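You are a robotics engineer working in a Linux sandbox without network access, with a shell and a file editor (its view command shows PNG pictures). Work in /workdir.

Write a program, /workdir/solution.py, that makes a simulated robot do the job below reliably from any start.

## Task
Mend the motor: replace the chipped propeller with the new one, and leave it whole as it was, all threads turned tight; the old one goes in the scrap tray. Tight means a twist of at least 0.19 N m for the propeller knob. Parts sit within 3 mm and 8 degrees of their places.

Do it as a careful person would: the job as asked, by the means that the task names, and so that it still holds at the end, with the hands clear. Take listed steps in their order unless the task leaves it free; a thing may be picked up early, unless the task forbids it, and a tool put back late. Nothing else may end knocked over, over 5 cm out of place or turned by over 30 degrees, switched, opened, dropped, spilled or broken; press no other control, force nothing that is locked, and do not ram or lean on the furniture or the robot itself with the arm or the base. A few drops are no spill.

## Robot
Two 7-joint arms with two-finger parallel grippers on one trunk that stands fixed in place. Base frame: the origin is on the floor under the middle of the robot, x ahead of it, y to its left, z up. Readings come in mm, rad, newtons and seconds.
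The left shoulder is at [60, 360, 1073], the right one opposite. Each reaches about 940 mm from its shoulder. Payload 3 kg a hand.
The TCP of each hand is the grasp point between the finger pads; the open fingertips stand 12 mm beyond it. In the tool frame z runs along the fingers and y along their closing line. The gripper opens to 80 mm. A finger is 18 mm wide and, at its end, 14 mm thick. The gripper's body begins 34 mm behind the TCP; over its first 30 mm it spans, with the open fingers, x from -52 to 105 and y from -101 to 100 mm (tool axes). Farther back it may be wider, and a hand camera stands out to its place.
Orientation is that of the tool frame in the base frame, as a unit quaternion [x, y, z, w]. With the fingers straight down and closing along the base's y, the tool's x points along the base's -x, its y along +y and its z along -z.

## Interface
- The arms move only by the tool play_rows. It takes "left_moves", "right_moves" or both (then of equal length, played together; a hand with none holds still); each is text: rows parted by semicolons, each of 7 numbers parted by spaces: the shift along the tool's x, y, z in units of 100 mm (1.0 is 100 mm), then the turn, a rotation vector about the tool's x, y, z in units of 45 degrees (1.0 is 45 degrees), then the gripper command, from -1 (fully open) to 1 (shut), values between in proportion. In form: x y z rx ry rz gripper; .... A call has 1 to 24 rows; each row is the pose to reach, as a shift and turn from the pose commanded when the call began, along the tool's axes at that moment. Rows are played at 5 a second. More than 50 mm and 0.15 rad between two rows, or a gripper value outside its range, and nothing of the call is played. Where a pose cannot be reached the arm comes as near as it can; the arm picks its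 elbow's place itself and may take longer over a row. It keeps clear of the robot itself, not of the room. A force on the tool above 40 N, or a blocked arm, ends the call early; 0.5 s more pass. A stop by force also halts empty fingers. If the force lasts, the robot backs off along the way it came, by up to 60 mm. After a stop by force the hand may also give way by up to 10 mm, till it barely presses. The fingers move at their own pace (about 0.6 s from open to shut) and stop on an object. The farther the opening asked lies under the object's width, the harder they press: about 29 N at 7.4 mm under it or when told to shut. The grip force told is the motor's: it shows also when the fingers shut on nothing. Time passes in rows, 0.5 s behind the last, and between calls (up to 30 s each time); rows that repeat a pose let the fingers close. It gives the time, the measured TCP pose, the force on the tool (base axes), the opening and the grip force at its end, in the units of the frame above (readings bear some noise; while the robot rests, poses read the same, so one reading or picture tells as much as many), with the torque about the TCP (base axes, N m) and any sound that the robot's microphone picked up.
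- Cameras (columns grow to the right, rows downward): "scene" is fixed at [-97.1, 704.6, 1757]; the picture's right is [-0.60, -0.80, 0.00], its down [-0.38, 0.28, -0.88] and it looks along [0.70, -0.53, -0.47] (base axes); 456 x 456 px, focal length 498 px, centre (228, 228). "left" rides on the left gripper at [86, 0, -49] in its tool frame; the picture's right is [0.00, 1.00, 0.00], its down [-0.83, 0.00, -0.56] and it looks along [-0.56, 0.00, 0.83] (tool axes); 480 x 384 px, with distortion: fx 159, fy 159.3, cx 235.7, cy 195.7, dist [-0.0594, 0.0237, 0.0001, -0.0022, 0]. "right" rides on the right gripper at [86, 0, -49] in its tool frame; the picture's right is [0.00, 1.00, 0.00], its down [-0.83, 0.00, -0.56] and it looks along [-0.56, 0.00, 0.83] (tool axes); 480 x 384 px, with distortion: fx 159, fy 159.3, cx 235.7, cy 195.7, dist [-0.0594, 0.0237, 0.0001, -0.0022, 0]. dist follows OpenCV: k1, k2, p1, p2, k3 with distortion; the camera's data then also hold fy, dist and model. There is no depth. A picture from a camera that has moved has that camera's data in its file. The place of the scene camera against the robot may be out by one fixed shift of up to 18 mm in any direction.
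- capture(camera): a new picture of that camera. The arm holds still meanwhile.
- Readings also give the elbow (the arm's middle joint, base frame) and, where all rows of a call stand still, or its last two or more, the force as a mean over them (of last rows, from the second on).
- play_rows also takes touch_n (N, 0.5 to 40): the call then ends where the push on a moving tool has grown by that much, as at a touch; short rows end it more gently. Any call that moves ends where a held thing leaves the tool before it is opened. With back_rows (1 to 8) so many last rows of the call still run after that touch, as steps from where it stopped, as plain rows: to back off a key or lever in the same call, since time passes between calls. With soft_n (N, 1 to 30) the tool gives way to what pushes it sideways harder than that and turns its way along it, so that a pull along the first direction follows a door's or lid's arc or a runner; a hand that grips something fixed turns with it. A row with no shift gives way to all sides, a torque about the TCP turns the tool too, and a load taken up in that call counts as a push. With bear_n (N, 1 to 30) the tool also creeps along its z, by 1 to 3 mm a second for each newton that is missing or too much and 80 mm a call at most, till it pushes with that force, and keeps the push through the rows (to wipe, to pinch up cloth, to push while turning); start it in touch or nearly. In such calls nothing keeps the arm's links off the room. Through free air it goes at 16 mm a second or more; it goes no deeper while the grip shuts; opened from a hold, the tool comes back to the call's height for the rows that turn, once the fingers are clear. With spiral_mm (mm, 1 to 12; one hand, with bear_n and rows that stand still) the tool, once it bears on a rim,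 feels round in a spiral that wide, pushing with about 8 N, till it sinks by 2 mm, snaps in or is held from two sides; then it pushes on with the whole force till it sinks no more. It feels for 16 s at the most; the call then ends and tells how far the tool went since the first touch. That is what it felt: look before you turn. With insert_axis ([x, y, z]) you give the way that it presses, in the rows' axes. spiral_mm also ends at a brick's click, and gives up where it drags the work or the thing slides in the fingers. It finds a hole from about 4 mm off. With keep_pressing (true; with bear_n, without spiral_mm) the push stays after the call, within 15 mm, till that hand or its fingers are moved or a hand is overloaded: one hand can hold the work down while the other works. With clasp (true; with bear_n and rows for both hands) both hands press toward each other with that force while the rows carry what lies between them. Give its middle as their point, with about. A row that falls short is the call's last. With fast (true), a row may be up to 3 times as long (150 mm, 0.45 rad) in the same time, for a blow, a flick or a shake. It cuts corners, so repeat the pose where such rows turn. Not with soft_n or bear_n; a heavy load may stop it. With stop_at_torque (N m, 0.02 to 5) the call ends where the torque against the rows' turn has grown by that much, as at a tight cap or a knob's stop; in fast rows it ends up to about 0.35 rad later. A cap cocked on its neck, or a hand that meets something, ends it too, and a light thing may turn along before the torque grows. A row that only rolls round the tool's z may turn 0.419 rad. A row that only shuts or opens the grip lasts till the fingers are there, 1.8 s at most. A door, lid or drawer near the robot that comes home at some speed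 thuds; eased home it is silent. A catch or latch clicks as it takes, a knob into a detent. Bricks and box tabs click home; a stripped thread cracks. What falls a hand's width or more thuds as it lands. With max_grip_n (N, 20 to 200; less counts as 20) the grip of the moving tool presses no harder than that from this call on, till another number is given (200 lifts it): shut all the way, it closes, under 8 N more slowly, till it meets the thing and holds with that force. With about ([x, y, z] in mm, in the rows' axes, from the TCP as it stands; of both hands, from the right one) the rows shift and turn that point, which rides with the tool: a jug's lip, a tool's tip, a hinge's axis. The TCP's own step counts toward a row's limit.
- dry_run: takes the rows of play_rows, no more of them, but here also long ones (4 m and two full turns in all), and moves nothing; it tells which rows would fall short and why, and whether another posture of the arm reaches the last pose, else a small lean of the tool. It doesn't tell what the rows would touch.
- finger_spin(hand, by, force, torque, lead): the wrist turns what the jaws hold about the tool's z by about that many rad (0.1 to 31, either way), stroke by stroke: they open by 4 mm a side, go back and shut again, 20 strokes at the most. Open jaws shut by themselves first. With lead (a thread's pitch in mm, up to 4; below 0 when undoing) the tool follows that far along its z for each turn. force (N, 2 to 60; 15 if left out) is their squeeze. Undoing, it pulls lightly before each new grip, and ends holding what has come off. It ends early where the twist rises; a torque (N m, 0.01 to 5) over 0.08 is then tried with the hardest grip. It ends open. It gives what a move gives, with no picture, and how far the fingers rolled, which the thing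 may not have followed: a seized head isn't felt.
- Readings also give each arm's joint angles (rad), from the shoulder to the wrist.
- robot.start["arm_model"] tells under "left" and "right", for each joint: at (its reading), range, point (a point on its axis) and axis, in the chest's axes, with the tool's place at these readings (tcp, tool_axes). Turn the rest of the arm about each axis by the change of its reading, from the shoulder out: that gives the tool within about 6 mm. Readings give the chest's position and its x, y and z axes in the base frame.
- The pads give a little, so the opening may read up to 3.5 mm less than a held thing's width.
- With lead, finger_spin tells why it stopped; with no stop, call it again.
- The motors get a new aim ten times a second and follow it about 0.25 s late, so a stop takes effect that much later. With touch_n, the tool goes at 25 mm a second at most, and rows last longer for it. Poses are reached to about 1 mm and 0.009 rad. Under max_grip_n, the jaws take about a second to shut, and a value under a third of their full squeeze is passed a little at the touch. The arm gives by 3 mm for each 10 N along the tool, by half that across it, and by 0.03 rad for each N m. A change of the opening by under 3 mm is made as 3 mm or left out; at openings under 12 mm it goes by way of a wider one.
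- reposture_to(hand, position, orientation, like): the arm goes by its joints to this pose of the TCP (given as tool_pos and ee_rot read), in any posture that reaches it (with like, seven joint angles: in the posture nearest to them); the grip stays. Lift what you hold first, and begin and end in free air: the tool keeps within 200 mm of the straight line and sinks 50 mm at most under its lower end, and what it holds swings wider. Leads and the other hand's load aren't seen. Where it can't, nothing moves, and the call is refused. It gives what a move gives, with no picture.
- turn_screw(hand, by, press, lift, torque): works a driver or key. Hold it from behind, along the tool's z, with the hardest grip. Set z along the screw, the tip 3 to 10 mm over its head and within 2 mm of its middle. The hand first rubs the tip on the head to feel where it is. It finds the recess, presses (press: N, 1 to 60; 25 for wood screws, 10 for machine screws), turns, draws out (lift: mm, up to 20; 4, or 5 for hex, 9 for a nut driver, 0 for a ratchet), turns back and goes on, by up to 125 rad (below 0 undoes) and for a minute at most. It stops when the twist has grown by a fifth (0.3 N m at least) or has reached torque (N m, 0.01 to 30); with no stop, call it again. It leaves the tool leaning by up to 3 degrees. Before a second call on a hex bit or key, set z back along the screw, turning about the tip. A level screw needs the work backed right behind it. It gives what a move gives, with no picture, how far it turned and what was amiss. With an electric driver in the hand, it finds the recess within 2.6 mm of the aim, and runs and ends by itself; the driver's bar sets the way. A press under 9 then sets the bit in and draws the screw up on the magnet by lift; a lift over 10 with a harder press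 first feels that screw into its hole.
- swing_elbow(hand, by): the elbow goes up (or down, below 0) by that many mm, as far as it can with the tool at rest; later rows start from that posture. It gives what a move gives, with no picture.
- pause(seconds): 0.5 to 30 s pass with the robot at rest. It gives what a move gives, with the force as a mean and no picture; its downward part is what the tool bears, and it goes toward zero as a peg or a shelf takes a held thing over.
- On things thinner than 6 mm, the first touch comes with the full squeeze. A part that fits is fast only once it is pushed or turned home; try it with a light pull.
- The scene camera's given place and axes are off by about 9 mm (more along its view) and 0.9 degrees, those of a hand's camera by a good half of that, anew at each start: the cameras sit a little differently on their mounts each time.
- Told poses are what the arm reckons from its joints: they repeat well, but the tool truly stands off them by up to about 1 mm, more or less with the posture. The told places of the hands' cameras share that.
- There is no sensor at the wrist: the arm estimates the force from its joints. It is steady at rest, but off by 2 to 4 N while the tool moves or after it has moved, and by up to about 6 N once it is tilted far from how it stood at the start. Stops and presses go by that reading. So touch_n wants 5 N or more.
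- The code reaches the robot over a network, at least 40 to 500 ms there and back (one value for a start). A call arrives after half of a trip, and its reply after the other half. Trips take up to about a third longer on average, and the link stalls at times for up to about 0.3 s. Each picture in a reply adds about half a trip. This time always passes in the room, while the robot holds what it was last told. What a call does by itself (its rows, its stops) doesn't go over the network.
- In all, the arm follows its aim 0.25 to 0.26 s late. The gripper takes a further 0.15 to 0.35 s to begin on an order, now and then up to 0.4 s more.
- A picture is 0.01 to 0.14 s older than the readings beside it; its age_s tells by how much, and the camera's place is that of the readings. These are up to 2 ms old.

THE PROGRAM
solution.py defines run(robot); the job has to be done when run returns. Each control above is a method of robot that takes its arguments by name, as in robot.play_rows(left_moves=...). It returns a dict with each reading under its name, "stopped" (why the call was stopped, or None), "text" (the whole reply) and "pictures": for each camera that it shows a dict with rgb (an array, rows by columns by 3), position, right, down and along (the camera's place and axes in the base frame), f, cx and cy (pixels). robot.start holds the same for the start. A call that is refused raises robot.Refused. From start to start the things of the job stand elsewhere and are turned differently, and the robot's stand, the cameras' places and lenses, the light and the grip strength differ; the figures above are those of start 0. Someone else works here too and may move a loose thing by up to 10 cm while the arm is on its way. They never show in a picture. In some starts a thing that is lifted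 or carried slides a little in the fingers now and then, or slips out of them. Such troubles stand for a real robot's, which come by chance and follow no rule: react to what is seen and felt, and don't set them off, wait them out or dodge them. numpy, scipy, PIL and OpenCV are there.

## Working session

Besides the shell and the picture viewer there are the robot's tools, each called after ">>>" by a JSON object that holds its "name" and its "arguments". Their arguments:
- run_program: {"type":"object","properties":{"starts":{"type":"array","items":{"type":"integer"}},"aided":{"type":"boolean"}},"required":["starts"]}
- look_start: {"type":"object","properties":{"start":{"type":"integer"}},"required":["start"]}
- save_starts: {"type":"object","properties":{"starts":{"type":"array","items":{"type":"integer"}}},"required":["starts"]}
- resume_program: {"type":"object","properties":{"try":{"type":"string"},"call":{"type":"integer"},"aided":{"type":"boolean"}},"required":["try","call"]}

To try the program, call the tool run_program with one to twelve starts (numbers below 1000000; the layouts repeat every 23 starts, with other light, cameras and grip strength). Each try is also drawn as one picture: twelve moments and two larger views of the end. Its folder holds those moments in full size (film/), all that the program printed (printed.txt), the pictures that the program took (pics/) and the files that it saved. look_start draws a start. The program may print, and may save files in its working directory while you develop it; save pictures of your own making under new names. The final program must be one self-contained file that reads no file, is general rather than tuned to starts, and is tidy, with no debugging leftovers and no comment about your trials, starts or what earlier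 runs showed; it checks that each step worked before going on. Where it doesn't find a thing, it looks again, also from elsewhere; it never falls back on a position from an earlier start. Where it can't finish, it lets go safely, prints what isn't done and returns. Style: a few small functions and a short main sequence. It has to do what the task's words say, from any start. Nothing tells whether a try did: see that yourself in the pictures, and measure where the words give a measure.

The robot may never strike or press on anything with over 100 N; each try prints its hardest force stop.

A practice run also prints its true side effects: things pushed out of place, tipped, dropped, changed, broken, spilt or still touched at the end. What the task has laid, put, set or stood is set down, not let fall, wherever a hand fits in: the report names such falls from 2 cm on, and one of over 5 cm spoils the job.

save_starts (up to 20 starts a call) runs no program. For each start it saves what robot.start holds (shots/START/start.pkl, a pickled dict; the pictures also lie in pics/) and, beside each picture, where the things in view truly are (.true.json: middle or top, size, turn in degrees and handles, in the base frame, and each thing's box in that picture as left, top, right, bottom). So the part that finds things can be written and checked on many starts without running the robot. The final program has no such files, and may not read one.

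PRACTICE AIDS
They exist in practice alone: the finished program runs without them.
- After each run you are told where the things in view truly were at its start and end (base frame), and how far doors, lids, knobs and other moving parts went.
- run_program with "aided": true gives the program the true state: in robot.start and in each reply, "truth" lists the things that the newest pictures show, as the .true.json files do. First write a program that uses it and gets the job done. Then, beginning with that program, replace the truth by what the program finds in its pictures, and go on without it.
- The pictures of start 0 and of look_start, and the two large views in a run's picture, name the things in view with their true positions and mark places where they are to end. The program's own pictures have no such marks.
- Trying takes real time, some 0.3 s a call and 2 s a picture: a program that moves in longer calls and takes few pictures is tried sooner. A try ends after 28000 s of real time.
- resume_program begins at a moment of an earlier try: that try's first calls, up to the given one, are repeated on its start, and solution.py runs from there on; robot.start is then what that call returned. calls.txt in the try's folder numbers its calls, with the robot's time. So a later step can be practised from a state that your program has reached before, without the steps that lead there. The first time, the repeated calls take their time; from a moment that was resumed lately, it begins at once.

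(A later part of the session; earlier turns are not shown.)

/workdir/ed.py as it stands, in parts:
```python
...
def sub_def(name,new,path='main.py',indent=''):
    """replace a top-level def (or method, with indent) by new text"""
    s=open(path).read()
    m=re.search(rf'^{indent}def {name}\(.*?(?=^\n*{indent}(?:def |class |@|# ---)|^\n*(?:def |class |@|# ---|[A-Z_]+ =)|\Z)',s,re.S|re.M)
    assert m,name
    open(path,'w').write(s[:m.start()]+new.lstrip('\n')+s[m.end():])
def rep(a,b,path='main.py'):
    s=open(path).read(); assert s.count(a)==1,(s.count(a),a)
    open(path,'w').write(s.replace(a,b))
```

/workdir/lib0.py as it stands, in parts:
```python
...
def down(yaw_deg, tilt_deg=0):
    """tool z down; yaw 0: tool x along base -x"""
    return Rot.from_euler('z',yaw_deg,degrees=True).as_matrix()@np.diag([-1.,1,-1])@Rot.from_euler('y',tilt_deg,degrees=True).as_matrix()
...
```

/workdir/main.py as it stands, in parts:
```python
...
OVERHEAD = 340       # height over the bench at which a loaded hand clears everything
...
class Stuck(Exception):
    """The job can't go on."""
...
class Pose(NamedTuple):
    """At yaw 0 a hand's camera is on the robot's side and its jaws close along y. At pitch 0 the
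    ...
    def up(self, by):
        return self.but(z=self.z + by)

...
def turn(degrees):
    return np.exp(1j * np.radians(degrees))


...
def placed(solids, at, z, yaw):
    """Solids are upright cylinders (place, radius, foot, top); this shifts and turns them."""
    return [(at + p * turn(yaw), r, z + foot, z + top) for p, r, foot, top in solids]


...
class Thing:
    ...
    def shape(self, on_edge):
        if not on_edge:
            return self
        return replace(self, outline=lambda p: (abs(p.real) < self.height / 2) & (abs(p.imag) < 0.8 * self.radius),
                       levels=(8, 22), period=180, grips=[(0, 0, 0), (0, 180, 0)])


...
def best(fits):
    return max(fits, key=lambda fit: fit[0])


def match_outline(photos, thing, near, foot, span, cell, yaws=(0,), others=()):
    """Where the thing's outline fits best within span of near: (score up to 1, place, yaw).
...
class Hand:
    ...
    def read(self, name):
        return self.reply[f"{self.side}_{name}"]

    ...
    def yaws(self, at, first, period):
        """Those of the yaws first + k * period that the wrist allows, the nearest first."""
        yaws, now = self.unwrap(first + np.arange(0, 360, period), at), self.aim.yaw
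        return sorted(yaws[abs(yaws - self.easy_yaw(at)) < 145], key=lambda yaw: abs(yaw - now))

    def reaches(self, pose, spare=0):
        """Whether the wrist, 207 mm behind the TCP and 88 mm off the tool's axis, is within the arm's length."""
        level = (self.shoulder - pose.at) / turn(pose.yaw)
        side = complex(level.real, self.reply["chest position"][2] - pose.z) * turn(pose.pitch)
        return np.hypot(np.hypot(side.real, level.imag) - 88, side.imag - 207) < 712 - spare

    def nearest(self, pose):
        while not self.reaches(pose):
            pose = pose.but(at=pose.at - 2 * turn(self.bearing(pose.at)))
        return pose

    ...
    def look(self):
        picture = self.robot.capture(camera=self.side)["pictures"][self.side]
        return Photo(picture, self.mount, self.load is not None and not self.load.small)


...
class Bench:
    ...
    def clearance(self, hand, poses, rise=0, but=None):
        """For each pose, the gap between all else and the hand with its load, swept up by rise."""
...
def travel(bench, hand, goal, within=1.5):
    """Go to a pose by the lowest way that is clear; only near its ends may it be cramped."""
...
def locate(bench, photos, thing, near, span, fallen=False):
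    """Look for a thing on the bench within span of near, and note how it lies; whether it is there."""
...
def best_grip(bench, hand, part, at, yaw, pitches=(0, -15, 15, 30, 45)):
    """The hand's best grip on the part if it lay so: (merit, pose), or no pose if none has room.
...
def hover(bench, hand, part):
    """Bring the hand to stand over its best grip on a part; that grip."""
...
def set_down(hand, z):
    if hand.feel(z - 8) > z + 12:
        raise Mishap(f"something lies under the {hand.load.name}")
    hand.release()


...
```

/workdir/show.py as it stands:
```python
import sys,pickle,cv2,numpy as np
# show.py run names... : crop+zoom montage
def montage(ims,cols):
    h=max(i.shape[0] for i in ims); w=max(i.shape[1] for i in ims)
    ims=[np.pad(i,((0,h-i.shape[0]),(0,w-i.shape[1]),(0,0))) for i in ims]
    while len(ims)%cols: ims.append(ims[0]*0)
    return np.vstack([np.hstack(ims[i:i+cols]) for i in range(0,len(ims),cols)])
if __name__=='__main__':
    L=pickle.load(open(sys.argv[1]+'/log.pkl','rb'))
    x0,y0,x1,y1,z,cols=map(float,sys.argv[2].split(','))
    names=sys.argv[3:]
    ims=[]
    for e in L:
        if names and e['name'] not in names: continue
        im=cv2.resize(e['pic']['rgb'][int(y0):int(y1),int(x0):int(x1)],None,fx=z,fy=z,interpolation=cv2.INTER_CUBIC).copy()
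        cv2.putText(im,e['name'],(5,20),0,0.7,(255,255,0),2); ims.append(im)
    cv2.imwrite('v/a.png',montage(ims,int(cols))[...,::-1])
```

```bash
cd /workdir && sed -n 420,1100p main.py | head -c 29000
```

```text
        return self.reply["stopped"] or ""

    def spin(self, turns, **options):
        """Turn the knob on its 1 mm thread, stroke by stroke; why that stopped, if it did."""
        self.reply = self.robot.finger_spin(hand=self.side, by=2 * np.pi * turns, force=30,
                                            lead=float(np.sign(turns)), **options)
        self.aim_as_read()
        self.load, self.opening = None, 0 if self.read("grasp_force") > 8 else min(self.read("width"), 80)
        return self.reply["stopped"] or ""

    def look(self):
        picture = self.robot.capture(camera=self.side)["pictures"][self.side]
        return Photo(picture, self.mount, self.load is not None and not self.load.small)


# ---------------------------------------------------------------- the work place

class Bench:
    """The hands, and what is known of the bench and the things on it."""

    def __init__(self, robot):
        self.hands = self.worker, self.helper = Hand(robot, "left"), Hand(robot, "right")
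        self.knob, self.washer, self.tray, self.card = knob(), washer(), tray(), card()
        self.old, self.new = propeller("chipped propeller"), propeller("new propeller")
        self.loose = [self.tray, self.new, self.old, self.knob, self.washer]
        self.z = self.shaft = None              # the top's height and the motor's place
        self.yaw = self.lobe = 0                # the motor's turn, and the knob's as it was at first
        self.area = self.room = None            # places on the top, and the bare wood round each

    def foot(self, thing):
        return self.z + (thing.seat + thing.proud) * thing.on_shaft

    def solids(self, *but):
        """All that stands on the bench, but for some things."""
        solids = placed(MOTOR, self.shaft, self.z, self.yaw)
        for thing in [self.card] + self.loose:
            if thing.at is not None and thing not in (*but, self.worker.load, self.helper.load):
                solids += placed(thing.solids, thing.at, self.foot(thing), thing.yaw)
        return solids

    def clearance(self, hand, poses, rise=0, but=None):
        """For each pose, the gap between all else and the hand with its load, swept up by rise."""
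        at, z, radius = np.array([hand.balls(pose) for pose in poses]).transpose(1, 0, 2)[..., None]
        place, girth, foot, top = np.array(self.solids(but)).T
        aside, over = abs(at - place) - girth.real, np.maximum(z.real - top.real, foot.real - z.real - rise)
        gaps = np.hypot(np.maximum(aside, 0), np.maximum(over, 0)) - radius.real
        return np.minimum(gaps.min((1, 2)), (z - radius).real[:, :len(WRIST)].min((1, 2)) - self.z)


def way_up(bench, hand, pose, height):
    """The clearest way from a pose to a height over the bench: aside if need be, then up."""
    ways = []
    for shift in [0] + [far * turn(angle) for far in (30, 70) for angle in range(0, 360, 45)]:
        low = hand.nearest(pose.but(at=pose.at + shift))
        high = hand.nearest(low.but(z=max(pose.z, bench.z + height)))
        gaps = np.minimum(bench.clearance(hand, line(pose, low, 15) + line(low, high, 20)), 20)
        ways.append((gaps.min() + gaps.mean() - abs(shift) / 10, [low, high]))
        if gaps.min() == 20:
            break
    return best(ways)[1]


def travel(bench, hand, goal, within=1.5):
    """Go to a pose by the lowest way that is clear; only near its ends may it be cramped."""
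    for height in (0, 110, OVERHEAD):
        way = way_up(bench, hand, hand.aim, height) + way_up(bench, hand, goal, height)[::-1] + [goal]
        gaps = bench.clearance(hand, sum((line(a, b, 15) for a, b in zip([hand.aim] + way, way)), [hand.aim]))
        ramp = np.arange(len(gaps)) - 5
        if all(gaps > np.minimum(gaps[0] + ramp, gaps[-1] + ramp[::-1]).clip(max=20)):
            break
    for via in way:
        rising = via.z > hand.aim.z and abs(via.at - hand.aim.at) < 20
        step = 36 if rising or min(via.z, hand.aim.z) > bench.z + OVERHEAD - 5 else 18
        if via.off(hand.aim) > 0.3:
            hand.move(via, step, within if via == goal else 4)


def park(hand, z):
    """Take a hand up to z and out of the other's way."""
    at = hand.shoulder + 330 + 190j * hand.sign
    if abs(hand.pose.at - at) > 20:
        hand.rise(z)
        hand.move(Pose(at, z + 90), 36, within=4)


def stand_back(bench, hand):
    if hand.pose.z < bench.z + OVERHEAD:
        travel(bench, hand, way_up(bench, hand, hand.aim, OVERHEAD)[1], within=4)
    park(hand, bench.z + OVERHEAD)


# ---------------------------------------------------------------- finding things

def spot_motor(bench):
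    """Find the knob roughly, where the lines of sight of both hands to a red spot meet."""
    for ahead, aside, z in ((580, 0, 1235), (540, 130, 1270), (540, -130, 1270), (650, 0, 1200)):
        for hand in sorted(bench.hands, key=lambda hand: hand.sign * (hand.pose.at.imag - aside)):
            hand.move(Pose(complex(ahead, aside + 230 * hand.sign), z), 36, within=4)
        photos, area, fits = [hand.look() for hand in bench.hands], complex(ahead + 150, aside) + grid(330, 3), []
        for height in range(950, 1120, 6):
            reds = [np.float32(photo.plan(photo.colours, area, height) == RED) for photo in photos]
            score = np.min([blur(red, 4) - 1.5 * blur(red, 14) for red in reds], 0)
            fits.append((score.max(), area.flat[score.argmax()], height))
        score, at, height = best(fits)
        if score > 0.35:
            bench.shaft, bench.z = at, height - bench.knob.seat
            bench.worker, bench.helper = sorted(bench.hands, key=lambda hand: abs(at - hand.shoulder))
            return
    raise Stuck("the motor's knob is not to be seen")


def knob_top(bench):
    return bench.z + bench.knob.seat + bench.knob.height


def sight_knob(bench, hand, views, doubt):
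    """Sight the knob's brass ring from views (height over it, turn of the wrist); in how many it showed."""
    part, before = bench.knob, len(hand.sights)
    for height, swing in views:
        top = knob_top(bench)
        hand.move(hand.nearest(Pose(bench.shaft, top + height, hand.easy_yaw(bench.shaft) + swing * hand.sign)),
                  36, within=4)
        photo = hand.look()
        score, at, z = best((*match_bore(photo, part, match_outline([photo], part, bench.shaft, z - 16, 50, 1.5)[1],
                                         z, 14), z) for z in top + np.linspace(-1.5, 1.5, 7) * doubt)
        if score > 0.25:
            hand.sights.append((photo, project(photo.picture, hand.mount, at, z)))
            bench.shaft, bench.z = fit_camera(bench, hand, (15, 15, doubt))
    return len(hand.sights) - before


def fit_camera(bench, hand, doubt):
    """Fit the camera's mount, and the ring's position within doubt, to the hand's sights of it."""
    guess = np.r_[bench.shaft.real, bench.shaft.imag, knob_top(bench), np.zeros(6)]
    scale = np.r_[doubt, [4] * 3, [0.008] * 3]

    def misfit(steps):
        x, y, z, *mount = guess + steps * scale
        return np.concatenate([steps] + [(project(photo.picture, mount, complex(x, y), z) - pixel) / 0.4
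                                         for photo, pixel in hand.sights])

    x, y, z, *hand.mount[:] = guess + least_squares(misfit, np.zeros(9), loss="soft_l1", f_scale=2).x * scale
    return complex(x, y), z - bench.knob.seat - bench.knob.height


def measure_shaft(bench):
    """Measure the shaft's place, and its height by touch; on the way, set both cameras true."""
    worker, helper = bench.worker, bench.helper
    park(worker, bench.z + OVERHEAD + 30)
    sight_knob(bench, helper, [(110, 45), (90, 125), (70, -30), (100, -75), (70, -115)], 15)
    park(helper, bench.z + OVERHEAD + 30)
    if sight_knob(bench, worker, [(130, 45), (70, 135), (70, 45), (70, -45)], 8) < 3:
        raise Stuck("the knob's ring is not to be made out")
    worker.jaws(8)
    worker.move(worker.aim.but(at=bench.shaft, z=knob_top(bench) + 32))
    touch = worker.feel(knob_top(bench) - 5) - FINGERTIP
    if abs(touch - knob_top(bench)) > 12:
        raise Stuck("the knob isn't felt where it was seen")
    bench.z += touch - knob_top(bench)
    worker.rise(touch + 32)
    worker.jaws(80)
    sight_knob(bench, worker, [(32, -45), (32, -135), (32, 45), (32, 135)], 0.05)
    fit_camera(bench, helper, (1, 1, 1))


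def locate(bench, photos, thing, near, span, fallen=False):
    """Look for a thing on the bench within span of near, and note how it lies; whether it is there."""
    others, fits = bench.solids(thing, bench.tray), []
    for on_edge in (False, True) if fallen and thing.small else (thing.on_edge,):
        shape = thing.shape(on_edge)
        step = shape.period / 12
        _, at, yaw = match_outline(photos, shape, near, bench.z, span, 2.5 if thing.small else 5,
                                   np.arange(0, shape.period, max(step, 1)), others)
        fits.append((*match_outline(photos, shape, at, bench.z, 8, thing.radius / 70,
                                    yaw + np.arange(-step, step), others), on_edge))
    score, at, yaw, on_edge = best(fits)
    if score < (0.48 if thing.colour == GREY and len(photos) > 1 else 0.35):
        return False
    thing.at, thing.yaw, thing.on_edge, thing.upset = at, yaw, on_edge, on_edge
    return True


def inspect(bench, hand, part):
    """Look at a part on the bench from close by, and note its exact pose; whether it is there."""
    hand.jaws(80)
    photo, top = hand.look(), bench.z + part.height
    score, at = match_bore(photo, part, part.at, top, 16)
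    if score < 0.3 or part.on_edge:
        if not locate(bench, [photo], part, part.at, 130):
            return False
    else:
        locate(bench, [photo], part, at, 0)
        part.at, part.yaw = at, part.yaw if part.small else match_blades([photo], at, bench.z, part.yaw)
    if part is bench.knob:      # only its top has the brass ring
        part.upset |= match_bore(photo, replace(part, bore=part.bore[1:]), part.at, top, 2)[0] < 0.25
    return True


def lookouts(bench, hand):
    """Yield photos of the bench from one place overhead after another."""
    for shift in (-130 + 170j, -130 - 170j, -260, -60 + 380j, 60 + 120j, 60 - 120j, -260 - 250j):
        at = bench.shaft + complex(shift.real, shift.imag * hand.sign) * turn(bench.yaw)
        travel(bench, hand, hand.nearest(Pose(at, bench.z + OVERHEAD + 40)), within=4)
        if not hand.load:
            hand.jaws(80)
        yield hand.look()


def map_bench(bench, photos):
    """Note the room on the bench's bare wood, and where the card stands behind the motor."""
    bench.area = bench.shaft + grid(600, 5)[60:190] * turn(bench.yaw)
    wood = np.array([cv2.medianBlur(photo.plan(photo.bare, bench.area, bench.z), 3) == 1 for photo in photos])
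    wood = wood.any(0) & (wood.all(0).mean(1, keepdims=True) > 0.25)
    bench.room = 5 * cv2.distanceTransform(np.pad(np.uint8(wood), 1), cv2.DIST_L2, 5)[1:-1, 1:-1]
    _, bench.card.at, bench.card.yaw = match_outline(
        photos, bench.card, bench.shaft + (170 + 230j) * turn(bench.yaw), bench.z, 100, 5,
        bench.yaw + np.arange(-30, 31, 3), bench.solids(bench.card))


def survey(bench, hand, *wanted):
    """See the bench afresh from overhead, and look on from elsewhere for the things wanted."""
    views = lookouts(bench, hand)
    photos = [next(views), next(views)]
    map_bench(bench, photos)
    for thing in bench.loose:
        if not thing.on_shaft and thing not in wanted:
            any(locate(bench, photos, thing, thing.at, span) for span in (0, 130))
    for thing in wanted:
        while not locate(bench, photos, thing, bench.shaft, 600, fallen=True):
            photos.append(next(views, None))
            if photos[-1] is None:
                raise Stuck(f"the {thing.name} is not to be found")
        if thing.small:     # whether it stands on its edge shows best from straight above
            travel(bench, hand, hand.nearest(Pose(thing.at + 86, bench.z + OVERHEAD)), within=4)
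            locate(bench, [hand.look()], thing, thing.at, 20, fallen=True)


# ---------------------------------------------------------------- taking and setting down

def best_grip(bench, hand, part, at, yaw, pitches=(0, -15, 15, 30, 45)):
    """The hand's best grip on the part if it lay so: (merit, pose), or no pose if none has room.

    A plumb grip is best, except on an upset part, which is taken leaning so as to be tipped over."""
    grips, wish = [], -25 if part.upset else 0
    for pitch in (0,) if part.on_shaft else {wish, *pitches}:
        for offset, twist, drawback in part.shape(part.on_edge).grips:
            for tool_yaw in hand.yaws(at, yaw + twist, 360):
                pose = Pose(at + offset * turn(yaw) + pitch / 9 * turn(tool_yaw),
                            bench.foot(part) + part.hold + 4 * bool(pitch), tool_yaw, pitch)
                if hand.reaches(pose):
                    cost = drawback + abs(tool_yaw - hand.aim.yaw) / 60 + 2.5 * abs(pitch - wish) ** 0.5
                    grips.append((cost, pose))
    gaps = bench.clearance(hand, [pose for _, pose in grips], 40, but=part) if grips else []
    return best([(-100, None)] + [(min(gap, 20) - cost, pose) for gap, (cost, pose) in zip(gaps, grips)
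                                  if gap > -4 or part.on_shaft])


def choose_hand(bench, part, taker):
    """The hand that is to take a part, the taker if it can; the other one stands back."""
    hand = bench.worker
    if not part.on_shaft:
        hand = max(bench.hands, key=lambda arm: best_grip(bench, arm, part, part.at, part.yaw)[0] + 12 * (arm is taker))
    stand_back(bench, bench.helper if hand is bench.worker else bench.worker)
    return hand


def hover(bench, hand, part):
    """Bring the hand to stand over its best grip on a part; that grip."""
    grip = best_grip(bench, hand, part, part.at, part.yaw)[1]
    if not grip:
        raise Mishap(f"the {hand.side} hand can't get at the {part.name}")
    travel(bench, hand, grip.up(40))
    return grip


def approach(bench, hand, part):
    """Go to a part on the bench, until a close look shows it where it was expected."""
    for _ in range(5):
        hover(bench, hand, part)
        expected = part.at
        if not inspect(bench, hand, part):
            survey(bench, hand, part)
        elif abs(part.at - expected) < 8:
            return
    raise Mishap(f"the {part.name} isn't where it was seen")


def grip_part(bench, hand, part):
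    """Lower the open fingers round a part and shut them; whether they stand plumb and at full depth."""
    grip = hover(bench, hand, part)
    hand.jaws(part.width + 17)
    depth = hand.feel(grip.z)
    hand.grasp(part)
    return depth < grip.z + 2.5 and not grip.pitch


def see_hole(hand):
    """Where the load's hole lies in the hand."""
    part, pose = hand.load, hand.pose
    score, bore = match_bore(hand.look(), part, pose.at, pose.z - part.hold + part.height, 12)
    if score < 0.2:
        raise Mishap(f"the {part.name} sits askew in the fingers")
    return (bore - pose.at) / turn(pose.yaw)


def take(bench, hand, part):
    """Draw a part off the shaft, or lift it off the bench; whether it is held well enough to be put."""
    if part.on_shaft:
        square = grip_part(bench, hand, part) and part is bench.old
        if part is bench.knob and hand.anchored():
            if not any("come off" in hand.spin(-4) for _ in range(7)):
                raise Stuck("the knob doesn't come off")
            hand.grasp(part)
        hand.rise(bench.z + SHAFT_TIP + part.hold + 14, 5)
        part.on_shaft = False
    else:
        approach(bench, hand, part)
        square = grip_part(bench, hand, part) and not part.upset
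        if square:
            hand.offset = see_hole(hand)
        hand.rise(hand.pose.z + 40, 10)
    return square


def set_down(hand, z):
    if hand.feel(z - 8) > z + 12:
        raise Mishap(f"something lies under the {hand.load.name}")
    hand.release()


def free_poses(bench, hand, taker):
    """Yield poses that set the load on bare wood near the motor, with room for the taker to grip it."""
    part = hand.load
    z, pitch = (bench.z + 35, 55) if part.upset else (bench.z + part.hold, hand.aim.pitch)
    wish = bench.shaft + (-90 + 170j * hand.sign if part.small else -160) * turn(bench.yaw)
    places, room = bench.area[::3, ::3].ravel(), bench.room[::3, ::3].ravel()
    order = np.argsort(abs(places - wish) - 3 * np.minimum(room, 70))
    for margin, span in ((19, 170), (10, 250), (10, 600), (3, 600)):
        for at in places[order][((room > 30 + margin) & (abs(places - wish) < span))[order]]:
            if not all(arm.reaches(Pose(at, bench.z), spare=15) for arm in (hand, taker)):
                continue
            for yaw in hand.yaws(at, bench.yaw + 90 - hand.twist, 30):
                pose, ends = Pose(at, z, yaw, pitch), placed(part.solids, at, 0, yaw + hand.twist)
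                if (hand.reaches(pose) and all(room[abs(places - end[0]).argmin()] > 25 + margin for end in ends)
                        and bench.clearance(hand, [pose], OVERHEAD)[0] > margin
                        and best_grip(bench, taker, part, at, yaw + hand.twist, (0,))[0] > margin - 3):
                    yield pose


def set_aside(bench, hand, taker):
    """Set the load on the bench; one that is upset is tipped by a quarter turn as it goes down."""
    pose = next(free_poses(bench, hand, taker), None)
    if not pose:
        raise Stuck(f"there is no free place for the {hand.load.name}")
    travel(bench, hand, pose.up(45))
    set_down(hand, pose.z)


def over_tray(bench, hand):
    """Bring the held propeller lengthwise over the tray; whether the tray is seen to be there."""
    box, z = bench.tray, bench.z + 4 + hand.load.hold
    poses = [hand.nearest(Pose(box.at, z, yaw)) for yaw in hand.yaws(box.at, box.yaw + 4 - hand.twist, 180)]
    travel(bench, hand, poses[np.minimum(bench.clearance(hand, poses, 50, but=box), 20).argmax()].up(60))
    photo, local = hand.look(), grid(130, 3)
    area, inner = hand.pose.at + local * turn(box.yaw), box.outline(1.25 * local)
    green, bare = photo.plan(photo.colours, area, bench.z + 14) == GREEN, photo.plan(photo.bare, area, bench.z + 14) == 1
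    return green[inner].sum() > 10 * bare[inner].sum()


def lay_in_tray(bench, hand):
    box, part = bench.tray, hand.load
    if not over_tray(bench, hand):
        survey(bench, hand, box)
        over_tray(bench, hand)
    set_down(hand, bench.z + 4 + part.hold)
    survey(bench, hand, box)
    ends = (part.at + np.array([-85, 85]) * turn(part.yaw) - box.at) / turn(box.yaw)
    if not box.outline(ends).all():
        raise Mishap(f"the {part.name} doesn't lie within the tray")


# ---------------------------------------------------------------- work on the shaft

def probe(bench, part, force=7):
    """Press on the part, a finger either side of the shaft, and note how proud it is; whether it is home."""
    hand, top = bench.worker, bench.z + part.seat + part.height + FINGERTIP
    hand.move(hand.aim.but(at=bench.shaft))
    hand.jaws(17)
    part.at, part.proud = bench.shaft, hand.feel(top - 4 - force / STIFFNESS, force) - top
    part.on_shaft = part.proud > -4
    hand.rise(max(hand.pose.z, bench.z + SHAFT_TIP) + 30, 10)
    return abs(part.proud) < 1.8


def onto_shaft(bench, hand, yaw, force):
    """Lower the load's hole onto the shaft, feeling round for it if it bears; the TCP's height when home."""
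    part = hand.load
    home, over = bench.z + part.seat + part.hold, Pose(bench.shaft, bench.z + SHAFT_TIP + 12 + part.hold, yaw)
    travel(bench, hand, over.but(z=bench.z + OVERHEAD))
    shift = see_hole(hand) - hand.offset
    if abs(shift) > 5:
        raise Mishap(f"the {part.name} has slid in the fingers")
    hand.offset += shift / 2    # a slide downward looks like one sideways
    hand.move(over.but(at=bench.shaft - hand.offset * turn(yaw)))
    if hand.feel(home - 6) > home + 3:
        hand.play([np.zeros(6)] * 5, bear_n=force, spiral_mm=4)
    return home


def slide_on(bench, hand, yaw, force):
    """Push the load down the shaft, let go and press on it; whether it is home."""
    part, home = hand.load, onto_shaft(bench, hand, yaw, force)
    if hand.pose.z > home + 7 and hand.feel(home - 20, 32) > home + 10:
        raise Mishap(f"the {part.name} doesn't go down the shaft")
    hand.release()
    return probe(bench, part, force + 4)


def fit_washer(bench, hand):
    if not slide_on(bench, hand, hand.yaws(bench.shaft, hand.aim.yaw, 30)[0], 8):
        raise Mishap("the washer isn't on its seat")


def fit_propeller(bench, hand):
    """Fit it turned as the old one was; if it rests on the drive pin, turn it by steps until it drops."""
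    part, swings = hand.load, [4, -8, 12, -16, 20, -24]
    home = slide_on(bench, hand, hand.yaws(bench.shaft, bench.yaw - 90 - hand.twist, 180)[0], 28)
    while not home:
        if not (swings and part.on_shaft):
            raise Mishap(f"the {part.name} isn't on its seat")
        grip_part(bench, hand, part)
        hand.roll(swings.pop(0), 10, stop_at_torque=0.7)
        hand.release()
        home = probe(bench, part, 32)


def start_knob(bench, hand):
    """Set the knob on the shaft and turn it, without letting go, until it resists a pull."""
    onto_shaft(bench, hand, max(hand.yaws(bench.shaft, bench.lobe - hand.twist, 120)), 8)
    hand.roll(min(240, hand.pose.yaw - hand.easy_yaw(bench.shaft) + 150), 22, bear_n=6)
    if not hand.anchored():
        raise Mishap("the knob hasn't taken the thread")
    hand.release()


def fit_knob(bench, hand):
    """Start the knob and run it down; feel that it is on its seat, and try its twist with a fresh grip."""
    part = hand.load
    start_knob(bench, hand)
    for _ in range(4):
        home = probe(bench, part)
        hand.jaws(80)
        part.yaw = match_outline([hand.look()], part, part.at, bench.foot(part), 2, 0.4, range(0, 120, 2))[2]
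        grip_part(bench, hand, part)
        if home and "torque" in hand.roll(12, 24, stop_at_torque=TWIST):
            return hand.release()
        any(hand.spin(4, torque=TWIST) for _ in range(5))
        hand.rise(knob_top(bench) + 30, 10)
    raise Mishap("the knob doesn't come tight on its seat")


# ---------------------------------------------------------------- the job

def recover(bench, hand, part, taker):
    """After a mishap, get the hand empty and clear, and find out where the part is."""
    over_motor = abs(hand.pose.at - bench.shaft) < 15
    if hand.load and over_motor and hand.anchored():
        hand.release()
    if not hand.load:
        hand.jaws(max(hand.opening, part.width + 17))
    hand.rise(bench.z + (OVERHEAD if over_motor else part.hold + 45), 6)
    if hand.load:
        part.on_shaft, bench.room = False, np.minimum(bench.room, abs(bench.area - hand.pose.at))
        set_aside(bench, hand, taker)
    elif over_motor and hand is bench.worker:
        probe(bench, part)
    if not part.on_shaft:
        survey(bench, hand, part)


def bring(bench, part, put=None, taker=None):
    """Take a part and have the taker put it, or just set it aside; after a mishap, begin from where it is."""
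    hand, taker, trouble = bench.worker, taker or bench.worker, None
    for _ in range(16):
        try:
            if trouble:
                recover(bench, hand, part, taker)
                trouble = None
            hand = choose_hand(bench, part, taker)
            if take(bench, hand, part) and put and hand is taker:
                return put(bench, hand)
            set_aside(bench, hand, taker)
            if part.upset:
                survey(bench, hand, part)
            elif not put:
                return
        except Mishap as mishap:
            trouble = mishap
            print(f"Trying again: {mishap}.")
    raise Stuck(f"too many tries with the {part.name}")


def find_things(bench):
    spot_motor(bench)
    measure_shaft(bench)
    photos = [photo for photo, _ in bench.worker.sights]
    for part in (bench.knob, bench.washer, bench.old):
        part.at, part.on_shaft = bench.shaft, True
        part.yaw = match_outline(photos, part, part.at, bench.foot(part), 0, part.radius / 80, range(-part.period, 0))[2]
    bench.old.yaw = match_blades(photos, bench.shaft, bench.foot(bench.old), bench.old.yaw)
    bench.yaw, bench.lobe = bench.old.yaw + 90, bench.knob.yaw
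    survey(bench, bench.worker, bench.tray, bench.new)


def scrap_propeller(bench):
    taker = bench.worker
    if not taker.reaches(Pose(bench.tray.at, bench.z)):
        taker = min(bench.hands, key=lambda hand: abs(bench.tray.at - hand.shoulder))
    bring(bench, bench.old, lay_in_tray, taker)


def let_go(bench):
    """Set down whatever is still held, and take both hands clear."""
    for hand in sorted(bench.hands, key=lambda hand: hand.load is None):
        for _ in range(2):
            try:
                if hand.load:
                    recover(bench, hand, hand.load, hand)
                hand.jaws(max(hand.opening, 72))
                stand_back(bench, hand)
                break
            except (Mishap, Stuck, hand.robot.Refused) as trouble:
                print(f"While clearing the {hand.side} hand: {trouble}.")


def run(robot):
    bench = Bench(robot)
    steps = [("find the things", find_things),
             ("take the knob off", bring, bench.knob),
             ("take the washer off", bring, bench.washer),
             ("scrap the chipped propeller", scrap_propeller),
             ("fit the new propeller", bring, bench.new, fit_propeller),
             ("put the washer back", bring, bench.washer, fit_washer),
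             ("screw the knob on tight", bring, bench.knob, fit_knob)]
    try:
        while steps:
            name, step, *arguments = steps[0]
            step(bench, *arguments)
            print(f"Done: {steps.pop(0)[0]}.")
    except (Mishap, Stuck, robot.Refused) as trouble:
        print(f"Stopped: {trouble}. Not done: {', '.join(step[0] for step in steps)}.")
    if bench.z is not None:
        let_go(bench)
```

```bash
cd /workdir && cat dev.py x1.py mk2.sh tr.sh ed.py h4.py && ls runs | tail -30
```

```text
# ================= practice logging (not in the final program)
import pickle as _pk, sys as _sys, traceback as _tb, time as _tm
_LOG=[]; _F=open('trace.txt','w'); _T={}; _B=[]
def _p(*a): print(*a,file=_F,flush=True)
def _c(p): return 'None' if p is None else f'({p.real:.1f},{p.imag:.1f})'
def _tr(name):
    t=[v for k,v in _T.items() if name in k]
    return f"T{t[0].get('centre',t[0].get('top'))} y{t[0]['yaw']} t{t[0].get('tilt')}" if t else ''
class _Proxy:
    def __init__(s,r): s.r=r; s.start=r.start; s.Refused=r.Refused; s.n=0; s.last=r.start
    def __getattr__(s,name):
        def f(**kw):
            rep=getattr(s.r,name)(**kw); s.n+=1
            for t in rep.get('truth') or []: _T[t['name']]=t
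            st=[fr.name for fr in _tb.extract_stack() if fr.name in globals() and fr.name[0]!='_' and fr.name not in('run','bring')]
            who='/'.join(st[-2:])
            if name=='dry_run': _p(s.n,who,rep['text']); return rep
            if name=='capture':
                _LOG.append(dict(name=f'{s.n}',who=who,side=kw['camera'],pic=rep['pictures'][kw['camera']],truth=rep.get('truth'),rep={k:v for k,v in s.last.items() if k!='pictures'}))
                _p(s.n,who,'capture',kw['camera']); return rep
            s.last=rep; h=kw.get('hand') or ('left' if 'left_moves' in kw else 'right')
            y,pi,ro=(Rotation.from_quat(rep[h+'_ee_rot'])*Pose(0,0).axes()).as_euler('ZYX',degrees=True)
            ex=[l[:130] for l in rep['text'].split('\n') if not l.startswith(('left_','right_','chest','clock','left joints','right joints','stops so far','head pan'))]
            ex=['touch' if 'changed by as much' in l else l for l in ex]
            ld=[x.load for x in _B[0].hands if x.side==h][0] if _B else None
            _p(s.n,who,h[0],f"t{rep['clock']:.0f}",rep[h+'_tool_pos'],f"y{y:.1f}"+(f' p{pi:.0f}' if abs(pi)>1.5 else '')+(f' r{ro:.0f}' if abs(ro)>1.5 else ''),'F',rep[h+'_force'],'Tz',rep[h+'_ft_torque'][2],'w',rep[h+'_width'],rep[h+'_grasp_force'],' '.join(f'{k}={v}' for k,v in kw.items() if k in('touch_n','bear_n','spiral_mm','stop_at_torque','torque')),ex or '',_tr(ld.name) if ld else _tr('knob') if name=='finger_spin' else '')
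            return rep
        return f
def _wrap(name,say):
    f=globals()[name]
    def _g(*a,**k):
        del _S[:],_SB[:]
        r=f(*a,**k); _p('  >',name,say(r,*a)); return r
    globals()[name]=_g
_S=[]; _SB=[]; _SA=[]
_mo=match_outline
def match_outline(*a,**k):
    r=_mo(*a,**k); _S.append(round(float(r[0]),2)); return r
_mb=match_bore
def match_bore(*a,**k):
    r=_mb(*a,**k); _SA.append(round(float(r[0]),2)); return r
def _st(t): return f'{_c(t.at)} y{t.yaw:.1f}'+' EDGE'*bool(t.on_edge)+' UPSET'*bool(t.upset)+' '+_tr(t.name)
_wrap('locate',lambda r,b,ph,t,near,span:f'{t.name} {r} n{len(ph)} s{span} {_S[1::2]} {_st(t)}')
_wrap('inspect',lambda r,b,h,t:f'{t.name} {r} bore {_SA[-1-(t is b.knob):]} {_st(t)}')
_wrap('spot_motor',lambda r,b:f'{_c(b.shaft)} {b.z} {b.worker.side} {_tr("chipped")}')
_wrap('sight_knob',lambda r,b,h,*a:f'{h.side} n={r} {_c(b.shaft)} {b.z:.1f} mount {h.mount[:3].round(1)} {np.degrees(h.mount[3:]).round(2)} res {[round(float(np.linalg.norm(project(p.picture,h.mount,b.shaft,b.z+290)-u)),2) for p,u in h.sights]}')
_wrap('find_things',lambda r,b:f'{_c(b.shaft)} z {b.z:.1f} old {b.old.yaw} knob {b.knob.yaw} {_tr("chipped")}')
_wrap('see_hole',lambda r,h:f'bore {_SA[-1]:.2f} offset {_c(r)} {_tr(h.load.name)}')
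_wrap('probe',lambda r,b,t,*a:f'{t.name} proud {t.proud:.1f}')
_wrap('hover',lambda r,b,h,t:f'{t.name} {_c(r.at)} y{r.yaw:.0f} p{r.pitch} gap {b.clearance(h,[r],40,but=t)[0]:.0f}')
_bi=Bench.__init__
def _init(s,r): _bi(s,r); _B.append(s)
Bench.__init__=_init
_print=print
def print(*a,**k):
    _print(*a,**k)
    if 'file' not in k: _print('##',*a,file=_F,flush=True)
_run=run
def run(robot):
    try: _run(_Proxy(robot))
    finally:
        b=_B[0]; _p('cpu',_tm.process_time())
        for e in _LOG: e['mount']=([h.mount for h in b.hands if h.side==e['side']]+[np.zeros(6)])[0]
        _pk.dump(_LOG,open('log.pkl','wb'))
        _pk.dump(dict(z=b.z,shaft=b.shaft,yaw=b.yaw,area=b.area,room=b.room,worker=b.worker.side,mounts=[h.mount for h in b.hands]),open('bench.pkl','wb'))


def run(robot):
    """practice: tip the knob twice on purpose so that it lies upside down, then do the rest of the job"""
    bench = Bench(robot)
    try:
        find_things(bench)
        bring(bench, bench.knob)
        hand, part = bench.worker, bench.knob
        for k in range(2):
            approach(bench, hand, part)
            if part.upset and not part.on_edge:
                break
            part.upset = True
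            grip_part(bench, hand, part)
            hand.rise(hand.pose.z + 40, 10)
            set_aside(bench, hand, hand)
            robot.capture(camera="scene")
            survey(bench, hand, part)
            print("tipped", k)
        bring(bench, bench.knob, fit_knob)
        print("all done")
    except (Mishap, Stuck, robot.Refused) as trouble:
        print("Stopped", trouble)
    let_go(bench)
#!/bin/bash
cat main.py dev.py > solution.py && python3 -m py_compile solution.py && python3 -m pyflakes main.py 2>/dev/null; true
#!/bin/bash
# tr.sh run from-pattern to-pattern [width] [all]
F='^[0-9]+ [a-z_]*/?(travel|lookouts|park) [lrc].*[0-9] +$|capture|> locate.* s0 '
[ -n "$5" ] && F='capture|> locate.* s0 '
sed -n "/$2/,/$3/p" runs/$1/trace.txt | grep -v -E "$F" | sed 's/, /,/g; s/\.0\([], ]\)/\1/g; s/touch_n=/n/; s/^\([0-9]*\) [a-z_]*\//\1 /; s/ t[0-9]* \[/ [/; s/F \[[^]]*,\([^],]*\)\]/Fz\1/; s/stopped in row [0-9]* ([a-z]* hand)//; s/; the commanded pose is[a-z ]*//; s/the [a-z]* tool went since the first touch/went/; s/ Tz [-0-9.]*//; s/  */ /g' | cut -c1-${4:-170}
import re
def sub_def(name,new,path='main.py',indent=''):
    """replace a top-level def (or method, with indent) by new text"""
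    s=open(path).read()
    m=re.search(rf'^{indent}def {name}\(.*?(?=^\n*{indent}(?:def |class |@|# ---)|^\n*(?:def |class |@|# ---|[A-Z_]+ =)|\Z)',s,re.S|re.M)
    assert m,name
    open(path,'w').write(s[:m.start()]+new.lstrip('\n')+s[m.end():])
def rep(a,b,path='main.py'):
    s=open(path).read(); assert s.count(a)==1,(s.count(a),a)
    open(path,'w').write(s.replace(a,b))
import pickle,sys,time,re,glob
from main import *
import main
class FakeRobot:
    def __init__(s,n): s.start=pickle.load(open(f'shots/{n%23}/start.pkl','rb'))
def B(r):
    b=Bench(FakeRobot(int(r.split('start')[1]))); d=pickle.load(open(r+'/bench.pkl','rb'))
    b.z,b.shaft,b.yaw,b.area,b.room=[d[k] for k in 'z shaft yaw area room'.split()]
    if d['worker']=='right': b.worker,b.helper=b.helper,b.worker
    for p in (b.knob,b.washer,b.old): p.at,p.on_shaft=b.shaft,True
    b.old.yaw=b.yaw-90
    return b
class Ph(dict):
    def __init__(s,L): s.L=L
    def __missing__(s,k):
        e=s.L[str(k)]; s[k]=Photo(e['pic'],e['mount'],e['rep'][e['side']+'_grasp_force']>8 and e['rep'][e['side']+'_width']>45); return s[k]
def load(r):
    L={e['name']:e for e in pickle.load(open(r+'/log.pkl','rb'))}
    return B(r),L,Ph(L)
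def T(e,name):
    t=[t for t in e['truth'] or [] if name in t['name']]
    if t: c=t[0].get('centre',t[0].get('top')); return complex(*c[:2]),c[2],t[0]['yaw'],t[0].get('tilt')
_mo=main.match_outline; S=[]
def mo(*a,**k):
    r=_mo(*a,**k); S.append(r); return r
main.match_outline=mo
def why(b,hand,pose,rise=0,but=None):
    A=np.array(hand.balls(pose)).T; So=b.solids(but)
    r=sorted((np.hypot(max(abs(a[0]-s[0])-s[1],0),max(a[1].real-s[3],s[2]-a[1].real-rise,0))-a[2].real,i,j) for i,a in enumerate(A) for j,s in enumerate(So))[0]
    s=So[r[2]]; return round(r[0],1),(WRIST+GRIPPER+['load']*6)[r[1]],np.round((s[0]-b.shaft)/turn(b.yaw)),s[1],round(s[2]-b.z),round(s[3]-b.z)
003_start8
004_start8
005_start8
006_start8
007_start8
008_start8
009_start8
010_start8
011_start2
012_start2
013_start2
013_start3
014_start0
014_start1
014_start10
014_start14
014_start15
014_start17
014_start19
014_start4
014_start5
014_start6
014_start7
014_start9
015_start14
015_start15
015_start4
015_start6
```

```bash
cd /workdir && cat > e1.py <<'EOF'
from ed import *
rep("levels=(8, 22), period=180, grips=[(0, 0, 0), (0, 180, 0)])","levels=(8, 22), period=180, grips=[(0, 0, 0), (0, 180, 15)])")
rep("""        _, at, yaw = match_outline(photos, shape, near, bench.z, span, 2.5 if thing.small else 5,
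                                   np.arange(0, shape.period, max(step, 1)), others)""",
"""        _, at, yaw = match_outline(photos, shape, near, bench.z, span, 2.5 if thing.small else 5,
                                   thing.yaw + np.arange(-6 * step, 6 * step, max(step, 1)), others)""")
rep("""            travel(bench, hand, hand.nearest(Pose(thing.at + 86, bench.z + OVERHEAD)), within=4)
            locate(bench, [hand.look()], thing, thing.at, 20, fallen=True)
""","""            locate(bench, [look_down(bench, hand, thing.at)], thing, thing.at, 20, fallen=True)
""")
rep('''def map_bench(bench, photos):''','''def look_down(bench, hand, at):
    """A photo from straight above a place, from low down if there is room."""
    low = [Pose(at + 86 * turn(yaw), bench.z + 130, yaw) for yaw in hand.yaws(at, 0, 30)]
    clear = [pose for pose, gap in zip(low, bench.clearance(hand, low, OVERHEAD)) if gap > 20 and hand.reaches(pose)]
    travel(bench, hand, clear[0] if clear else hand.nearest(Pose(at + 86, bench.z + OVERHEAD)), within=4)
    return hand.look()


def map_bench(bench, photos):''')
rep("""    A plumb grip is best, except on an upset part, which is taken leaning so as to be tipped over.\"\"\"
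    grips, wish = [], -25 if part.upset else 0""","""    A plumb grip is best, but a part that lies upside down is taken leaning, to be tipped the farther.\"\"\"
    grips, wish = [], -25 if part.upset and not part.on_edge else 0""")
rep("""    for _ in range(5):
        hover(bench, hand, part)
        expected = part.at
""","""    for _ in range(5):
        if part.on_edge:
            return
        hover(bench, hand, part)
        expected = part.at
""")
rep("    if score < 0.3 or part.on_edge:\n","    if score < 0.3:\n")
sub_def('free_poses','''
def free_pose(bench, hand, taker, z, pitch):
    """A pose close at hand that sets the load on bare wood, with room for the taker to grip it."""
    part, choice = hand.load, (-np.inf, None)
    wish = bench.shaft + (-90 + 170j * hand.sign if part.small else -160) * turn(bench.yaw)
    places, room = bench.area[::3, ::3].ravel(), bench.room[::3, ::3].ravel()
    options = [(3 * min(free, 70) - abs(at - wish) - abs(yaw - hand.aim.yaw) / 2, Pose(at, z, yaw, pitch))
               for at, free in zip(places, room)
               if free > 33 and all(arm.reaches(Pose(at, bench.z), spare=15) for arm in (hand, taker))
               for yaw in hand.yaws(at, bench.yaw + 90 - hand.twist, 30)]
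    for merit, pose in sorted(options, key=lambda option: -option[0]):
        if merit > choice[0] and hand.reaches(pose):
            ends = placed(part.solids, pose.at, 0, pose.yaw + hand.twist)
            gap = min(19, *bench.clearance(hand, [pose], OVERHEAD),
                      *(room[abs(places - end[0]).argmin()] - 28 for end in ends))
            if gap > 2:
                gap = min(gap, best_grip(bench, taker, part, pose.at, pose.yaw + hand.twist, (0,))[0] + 4)
            if gap > 2:
                choice = best([choice, (merit - 8 * (19 - gap), pose)])
    return choice[1]
''')
sub_def('set_aside','''
def set_aside(bench, hand, taker):
    """Set the load on the bench; one that is upset is tipped over as it goes down."""
    part = hand.load
    height, pitch = (35, 55) if part.upset else (part.hold, hand.aim.pitch)
    pose = free_pose(bench, hand, taker, bench.z + height, pitch)
    if not pose:
        raise Stuck(f"there is no free place for the {part.name}")
    travel(bench, hand, pose.up(45))
    set_down(hand, pose.z)
    if part.upset:
        part.yaw = pose.yaw     # so that the next tip goes on the same way
''')
EOF
python3 e1.py && ./mk2.sh && cat h9.py
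```

```text
from h4 import *
from show import montage
ims=[]
for r in sorted(glob.glob(sys.argv[1])):
    b,L,P=load(r); t0=time.time()
    ph=[P[k] for k,e in L.items() if 'sight_knob' in e['who'] and e['side']==b.worker.side]
    e0=[e for e in L.values() if T(e,'chipped')][0]
    y0=match_outline(ph,b.old,b.shaft,963,0,1.3,range(-180,0))[2]; y=match_blades(ph,b.shaft,963,y0); b.yaw=y+90; b.old.yaw=y
    ks=[k for k,e in L.items() if 'lookouts' in e['who']][:2]; ph=[P[k] for k in ks]
    map_bench(b,ph); cs=S[-1][0]; out=f'{r[5:]} oldyaw {y0-T(e0,"chipped")[2]} {y-T(e0,"chipped")[2]} card {cs:.2f} {np.round((b.card.at-b.shaft)/turn(b.yaw))} {b.card.yaw-b.yaw:.0f}'
    for t in (b.tray,b.new):
        ok=locate(b,ph,t,b.shaft,600); tr=T(L[ks[0]],t.name) or T(L[ks[1]],t.name)
        out+=f' | {t.name[:5]} {S[-1][0]:.2f} d{abs(t.at-tr[0]):.0f} y{(t.yaw-tr[2]+90)%180-90:.0f}' if ok else ' | MISS'
    for t in (b.washer,b.knob):
        t.on_shaft=False; ok=locate(b,ph,t,b.shaft,600); out+=f' | fp {t.name} {S[-3][0]:.2f} {S[-1][0]:.2f}'; t.on_shaft=True; t.at=b.shaft; t.upset=t.on_edge=False
    im=np.mean([p.plan(p.picture['rgb'],b.area,b.z,cv2.INTER_LINEAR) for p in ph],0).astype(np.uint8); im=cv2.resize(im[::-1,::-1],None,fx=2,fy=2).copy()
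    def px(at): q=(at-b.shaft)/turn(b.yaw); return int((600-q.imag)*.4),int((345-q.real)*.4)
    cv2.line(im,px(b.card.at+(-20-210j)*turn(b.card.yaw)),px(b.card.at+(-20+210j)*turn(b.card.yaw)),(255,0,255),1)
    h=b.worker
    for p,c in ((b.knob,(255,0,0)),(b.washer,(0,0,255)),(b.old,(255,255,0))):
        h.load=p; p.on_shaft=False; h.twist=0; pose=next(free_poses(b,h,h if p.small else b.helper),None); h.load=None
        if pose:
            p.at,p.yaw=pose.at,pose.yaw
            for s in placed(p.solids,p.at,0,p.yaw): cv2.circle(im,px(s[0]),int(s[1]*.4),c,1)
    b.old.at=None
    out+=' | '+' '.join(f'{hh.side[0]}{m:.0f}/{g and g.pitch}' for hh in (b.worker,b.helper) for m,g in [best_grip(b,hh,b.new,b.new.at,b.new.yaw)])
    cv2.putText(im,r[-7:]+h.side[0],(5,250),0,.5,(255,255,0)); ims.append(im); print(out,'%.0fs'%(time.time()-t0))
cv2.imwrite('v/a.png',montage(ims,3)[...,::-1])
```

```bash
cd /workdir && sed -i 's/pose=next(free_poses(b,h,h if p.small else b.helper),None)/t1=time.time(); pose=free_pose(b,h,h if p.small else b.helper,b.z+p.hold,0); out+=" %.1fs"%(time.time()-t1)/' h9.py && python3 h9.py 'runs/014*' | sed 's/oldyaw.*fp knob//'
```

```text
014_start0  0.21 0.18 0.0s 0.1s 0.3s | l8/-15 r-100/None 17s
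014_start1  0.30 0.21 0.1s 0.2s 0.2s | l19/0 r-100/None 17sTraceback (most recent call last):
  File "/workdir/h9.py", line 26, in <module>
    out+=' | '+' '.join(f'{hh.side[0]}{m:.0f}/{g and g.pitch}' for hh in (b.worker,b.helper) for m,g in [best_grip(b,hh,b.new,b.new.at,b.new.yaw)])
               ~~~~~~~~^^^^^^^^^^^^^^^^^^^^^^^^^^^^^^^^^^^^^^^^^^^^^^^^^^^^^^^^^^^^^^^^^^^^^^^^^^^^^^^^^^^^^^^^^^^^^^^^^^^^^^^^^^^^^^^^^^^^^^^^^^^^
  File "/workdir/h9.py", line 26, in <genexpr>
    out+=' | '+' '.join(f'{hh.side[0]}{m:.0f}/{g and g.pitch}' for hh in (b.worker,b.helper) for m,g in [best_grip(b,hh,b.new,b.new.at,b.new.yaw)])
                                                                                                         ~~~~~~~~~^^^^^^^^^^^^^^^^^^^^^^^^^^^^^^^
  File "/workdir/main.py", line 673, in best_grip
    for tool_yaw in hand.yaws(at, yaw + twist, 360):
                    ~~~~~~~~~^^^^^^^^^^^^^^^^^^^^^^
  File "/workdir/main.py", line 306, in yaws
    yaws, now = self.unwrap(first + np.arange(0, 360, period), at), self.aim.yaw
                ~~~~~~~~~~~^^^^^^^^^^^^^^^^^^^^^^^^^^^^^^^^^^^^^^^
  File "/workdir/main.py", line 302, in unwrap
    return (yaw - self.easy_yaw(at) + 180) % 360 - 180 + self.easy_yaw(at)
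                  ~~~~~~~~~~~~~^^^^
  File "/workdir/main.py", line 299, in easy_yaw
    return self.bearing(at) - 45 * self.sign
           ~~~~~~~~~~~~^^^^
  File "/workdir/main.py", line 295, in bearing
    return np.degrees(np.angle(at - self.shoulder))
                               ~~~^~~~~~~~~~~~~~~
TypeError: unsupported operand type(s) for -: 'NoneType' and 'complex'
```

View /workdir/v/a.png

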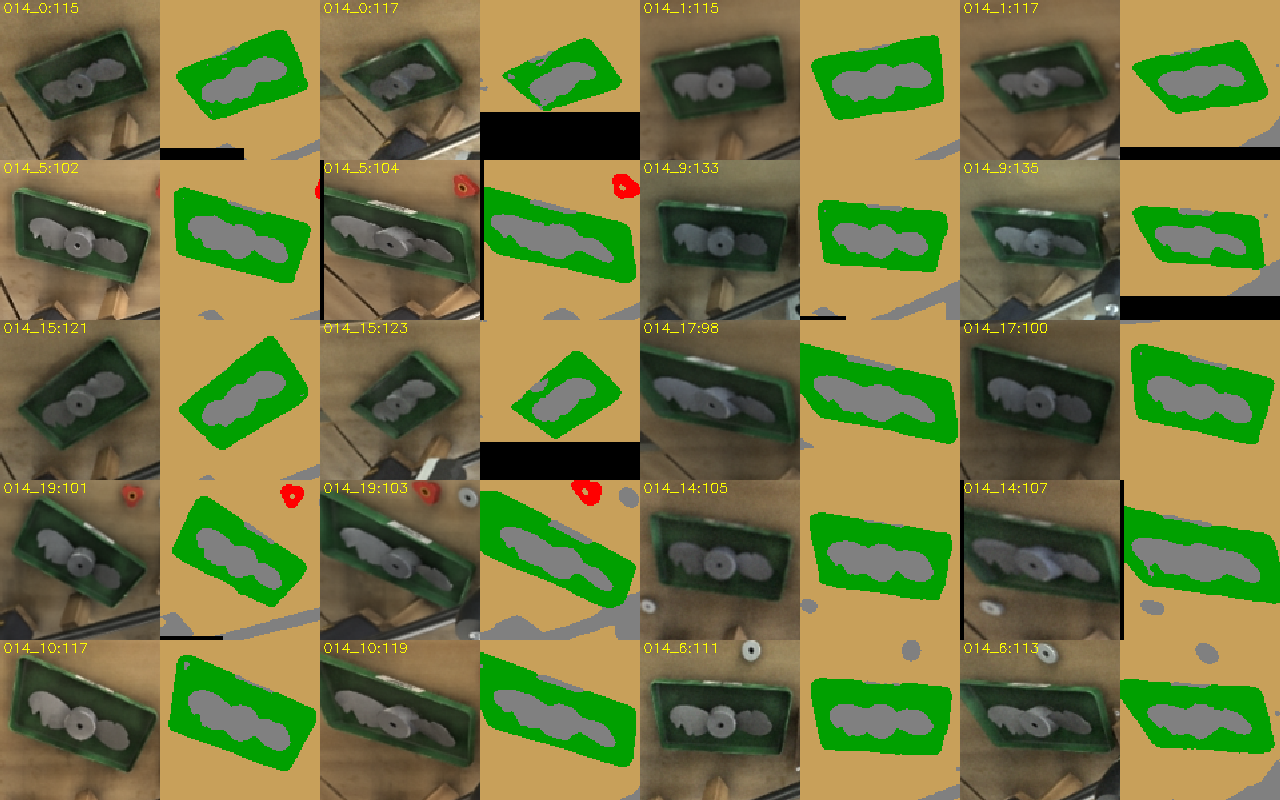

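```bash
cd /workdir && python3 - <<'EOF'
s=open('h9.py').read()
s=s.replace("    for t in (b.washer,b.knob):\n        t.on_shaft=False; ok","        if not ok: t.at,t.yaw=tr[0],tr[2]\n    for t in ():\n        t.on_shaft=False; ok")
open('h9.py','w').write(s)
EOF
python3 h9.py 'runs/014*' | sed 's/oldyaw.*| new/new/'
```

```text
014_start0 new p 0.67 d6 y-3 0.0s 0.1s 0.4s | l8/-15 r-100/None 16s
014_start1 new p 0.83 d2 y0 0.1s 0.3s 0.2s | l19/0 r-100/None 16s
014_start10 oldyaw 1.0 -0.25 card 0.44 (187+134j) 9 | scrap 0.96 d6 y0 | MISS 0.0s 0.2s 0.5s | r-100/None l19/0 16s
014_start14 new p 0.84 d2 y1 0.1s 0.1s 0.7s | r13/0 l13/0 16s
014_start15 new p 0.85 d2 y-1 0.1s 0.2s 0.1s | l19/0 r-100/None 15s
014_start17 new p 0.83 d2 y1 0.0s 0.1s 0.5s | l-4/0 r-4/0 15s
014_start19 new p 0.67 d9 y-1 0.0s 0.2s 0.2s | r4/-15 l19/0 16s
014_start4 new p 0.80 d2 y0 0.0s 0.2s 0.2s | l20/0 r-100/None 15s
014_start5 new p 0.53 d1 y-2 0.0s 0.2s 0.3s | r-13/30 l19/0 16s
014_start6 new p 0.81 d2 y-1 0.0s 0.0s 0.4s | r17/0 l17/0 15s
014_start7 new p 0.80 d3 y1 0.2s 0.3s 0.5s | l14/0 r-1/45 16s
014_start9 new p 0.70 d2 y0 0.1s 0.2s 0.4s | l13/0 r0/45 16s
```

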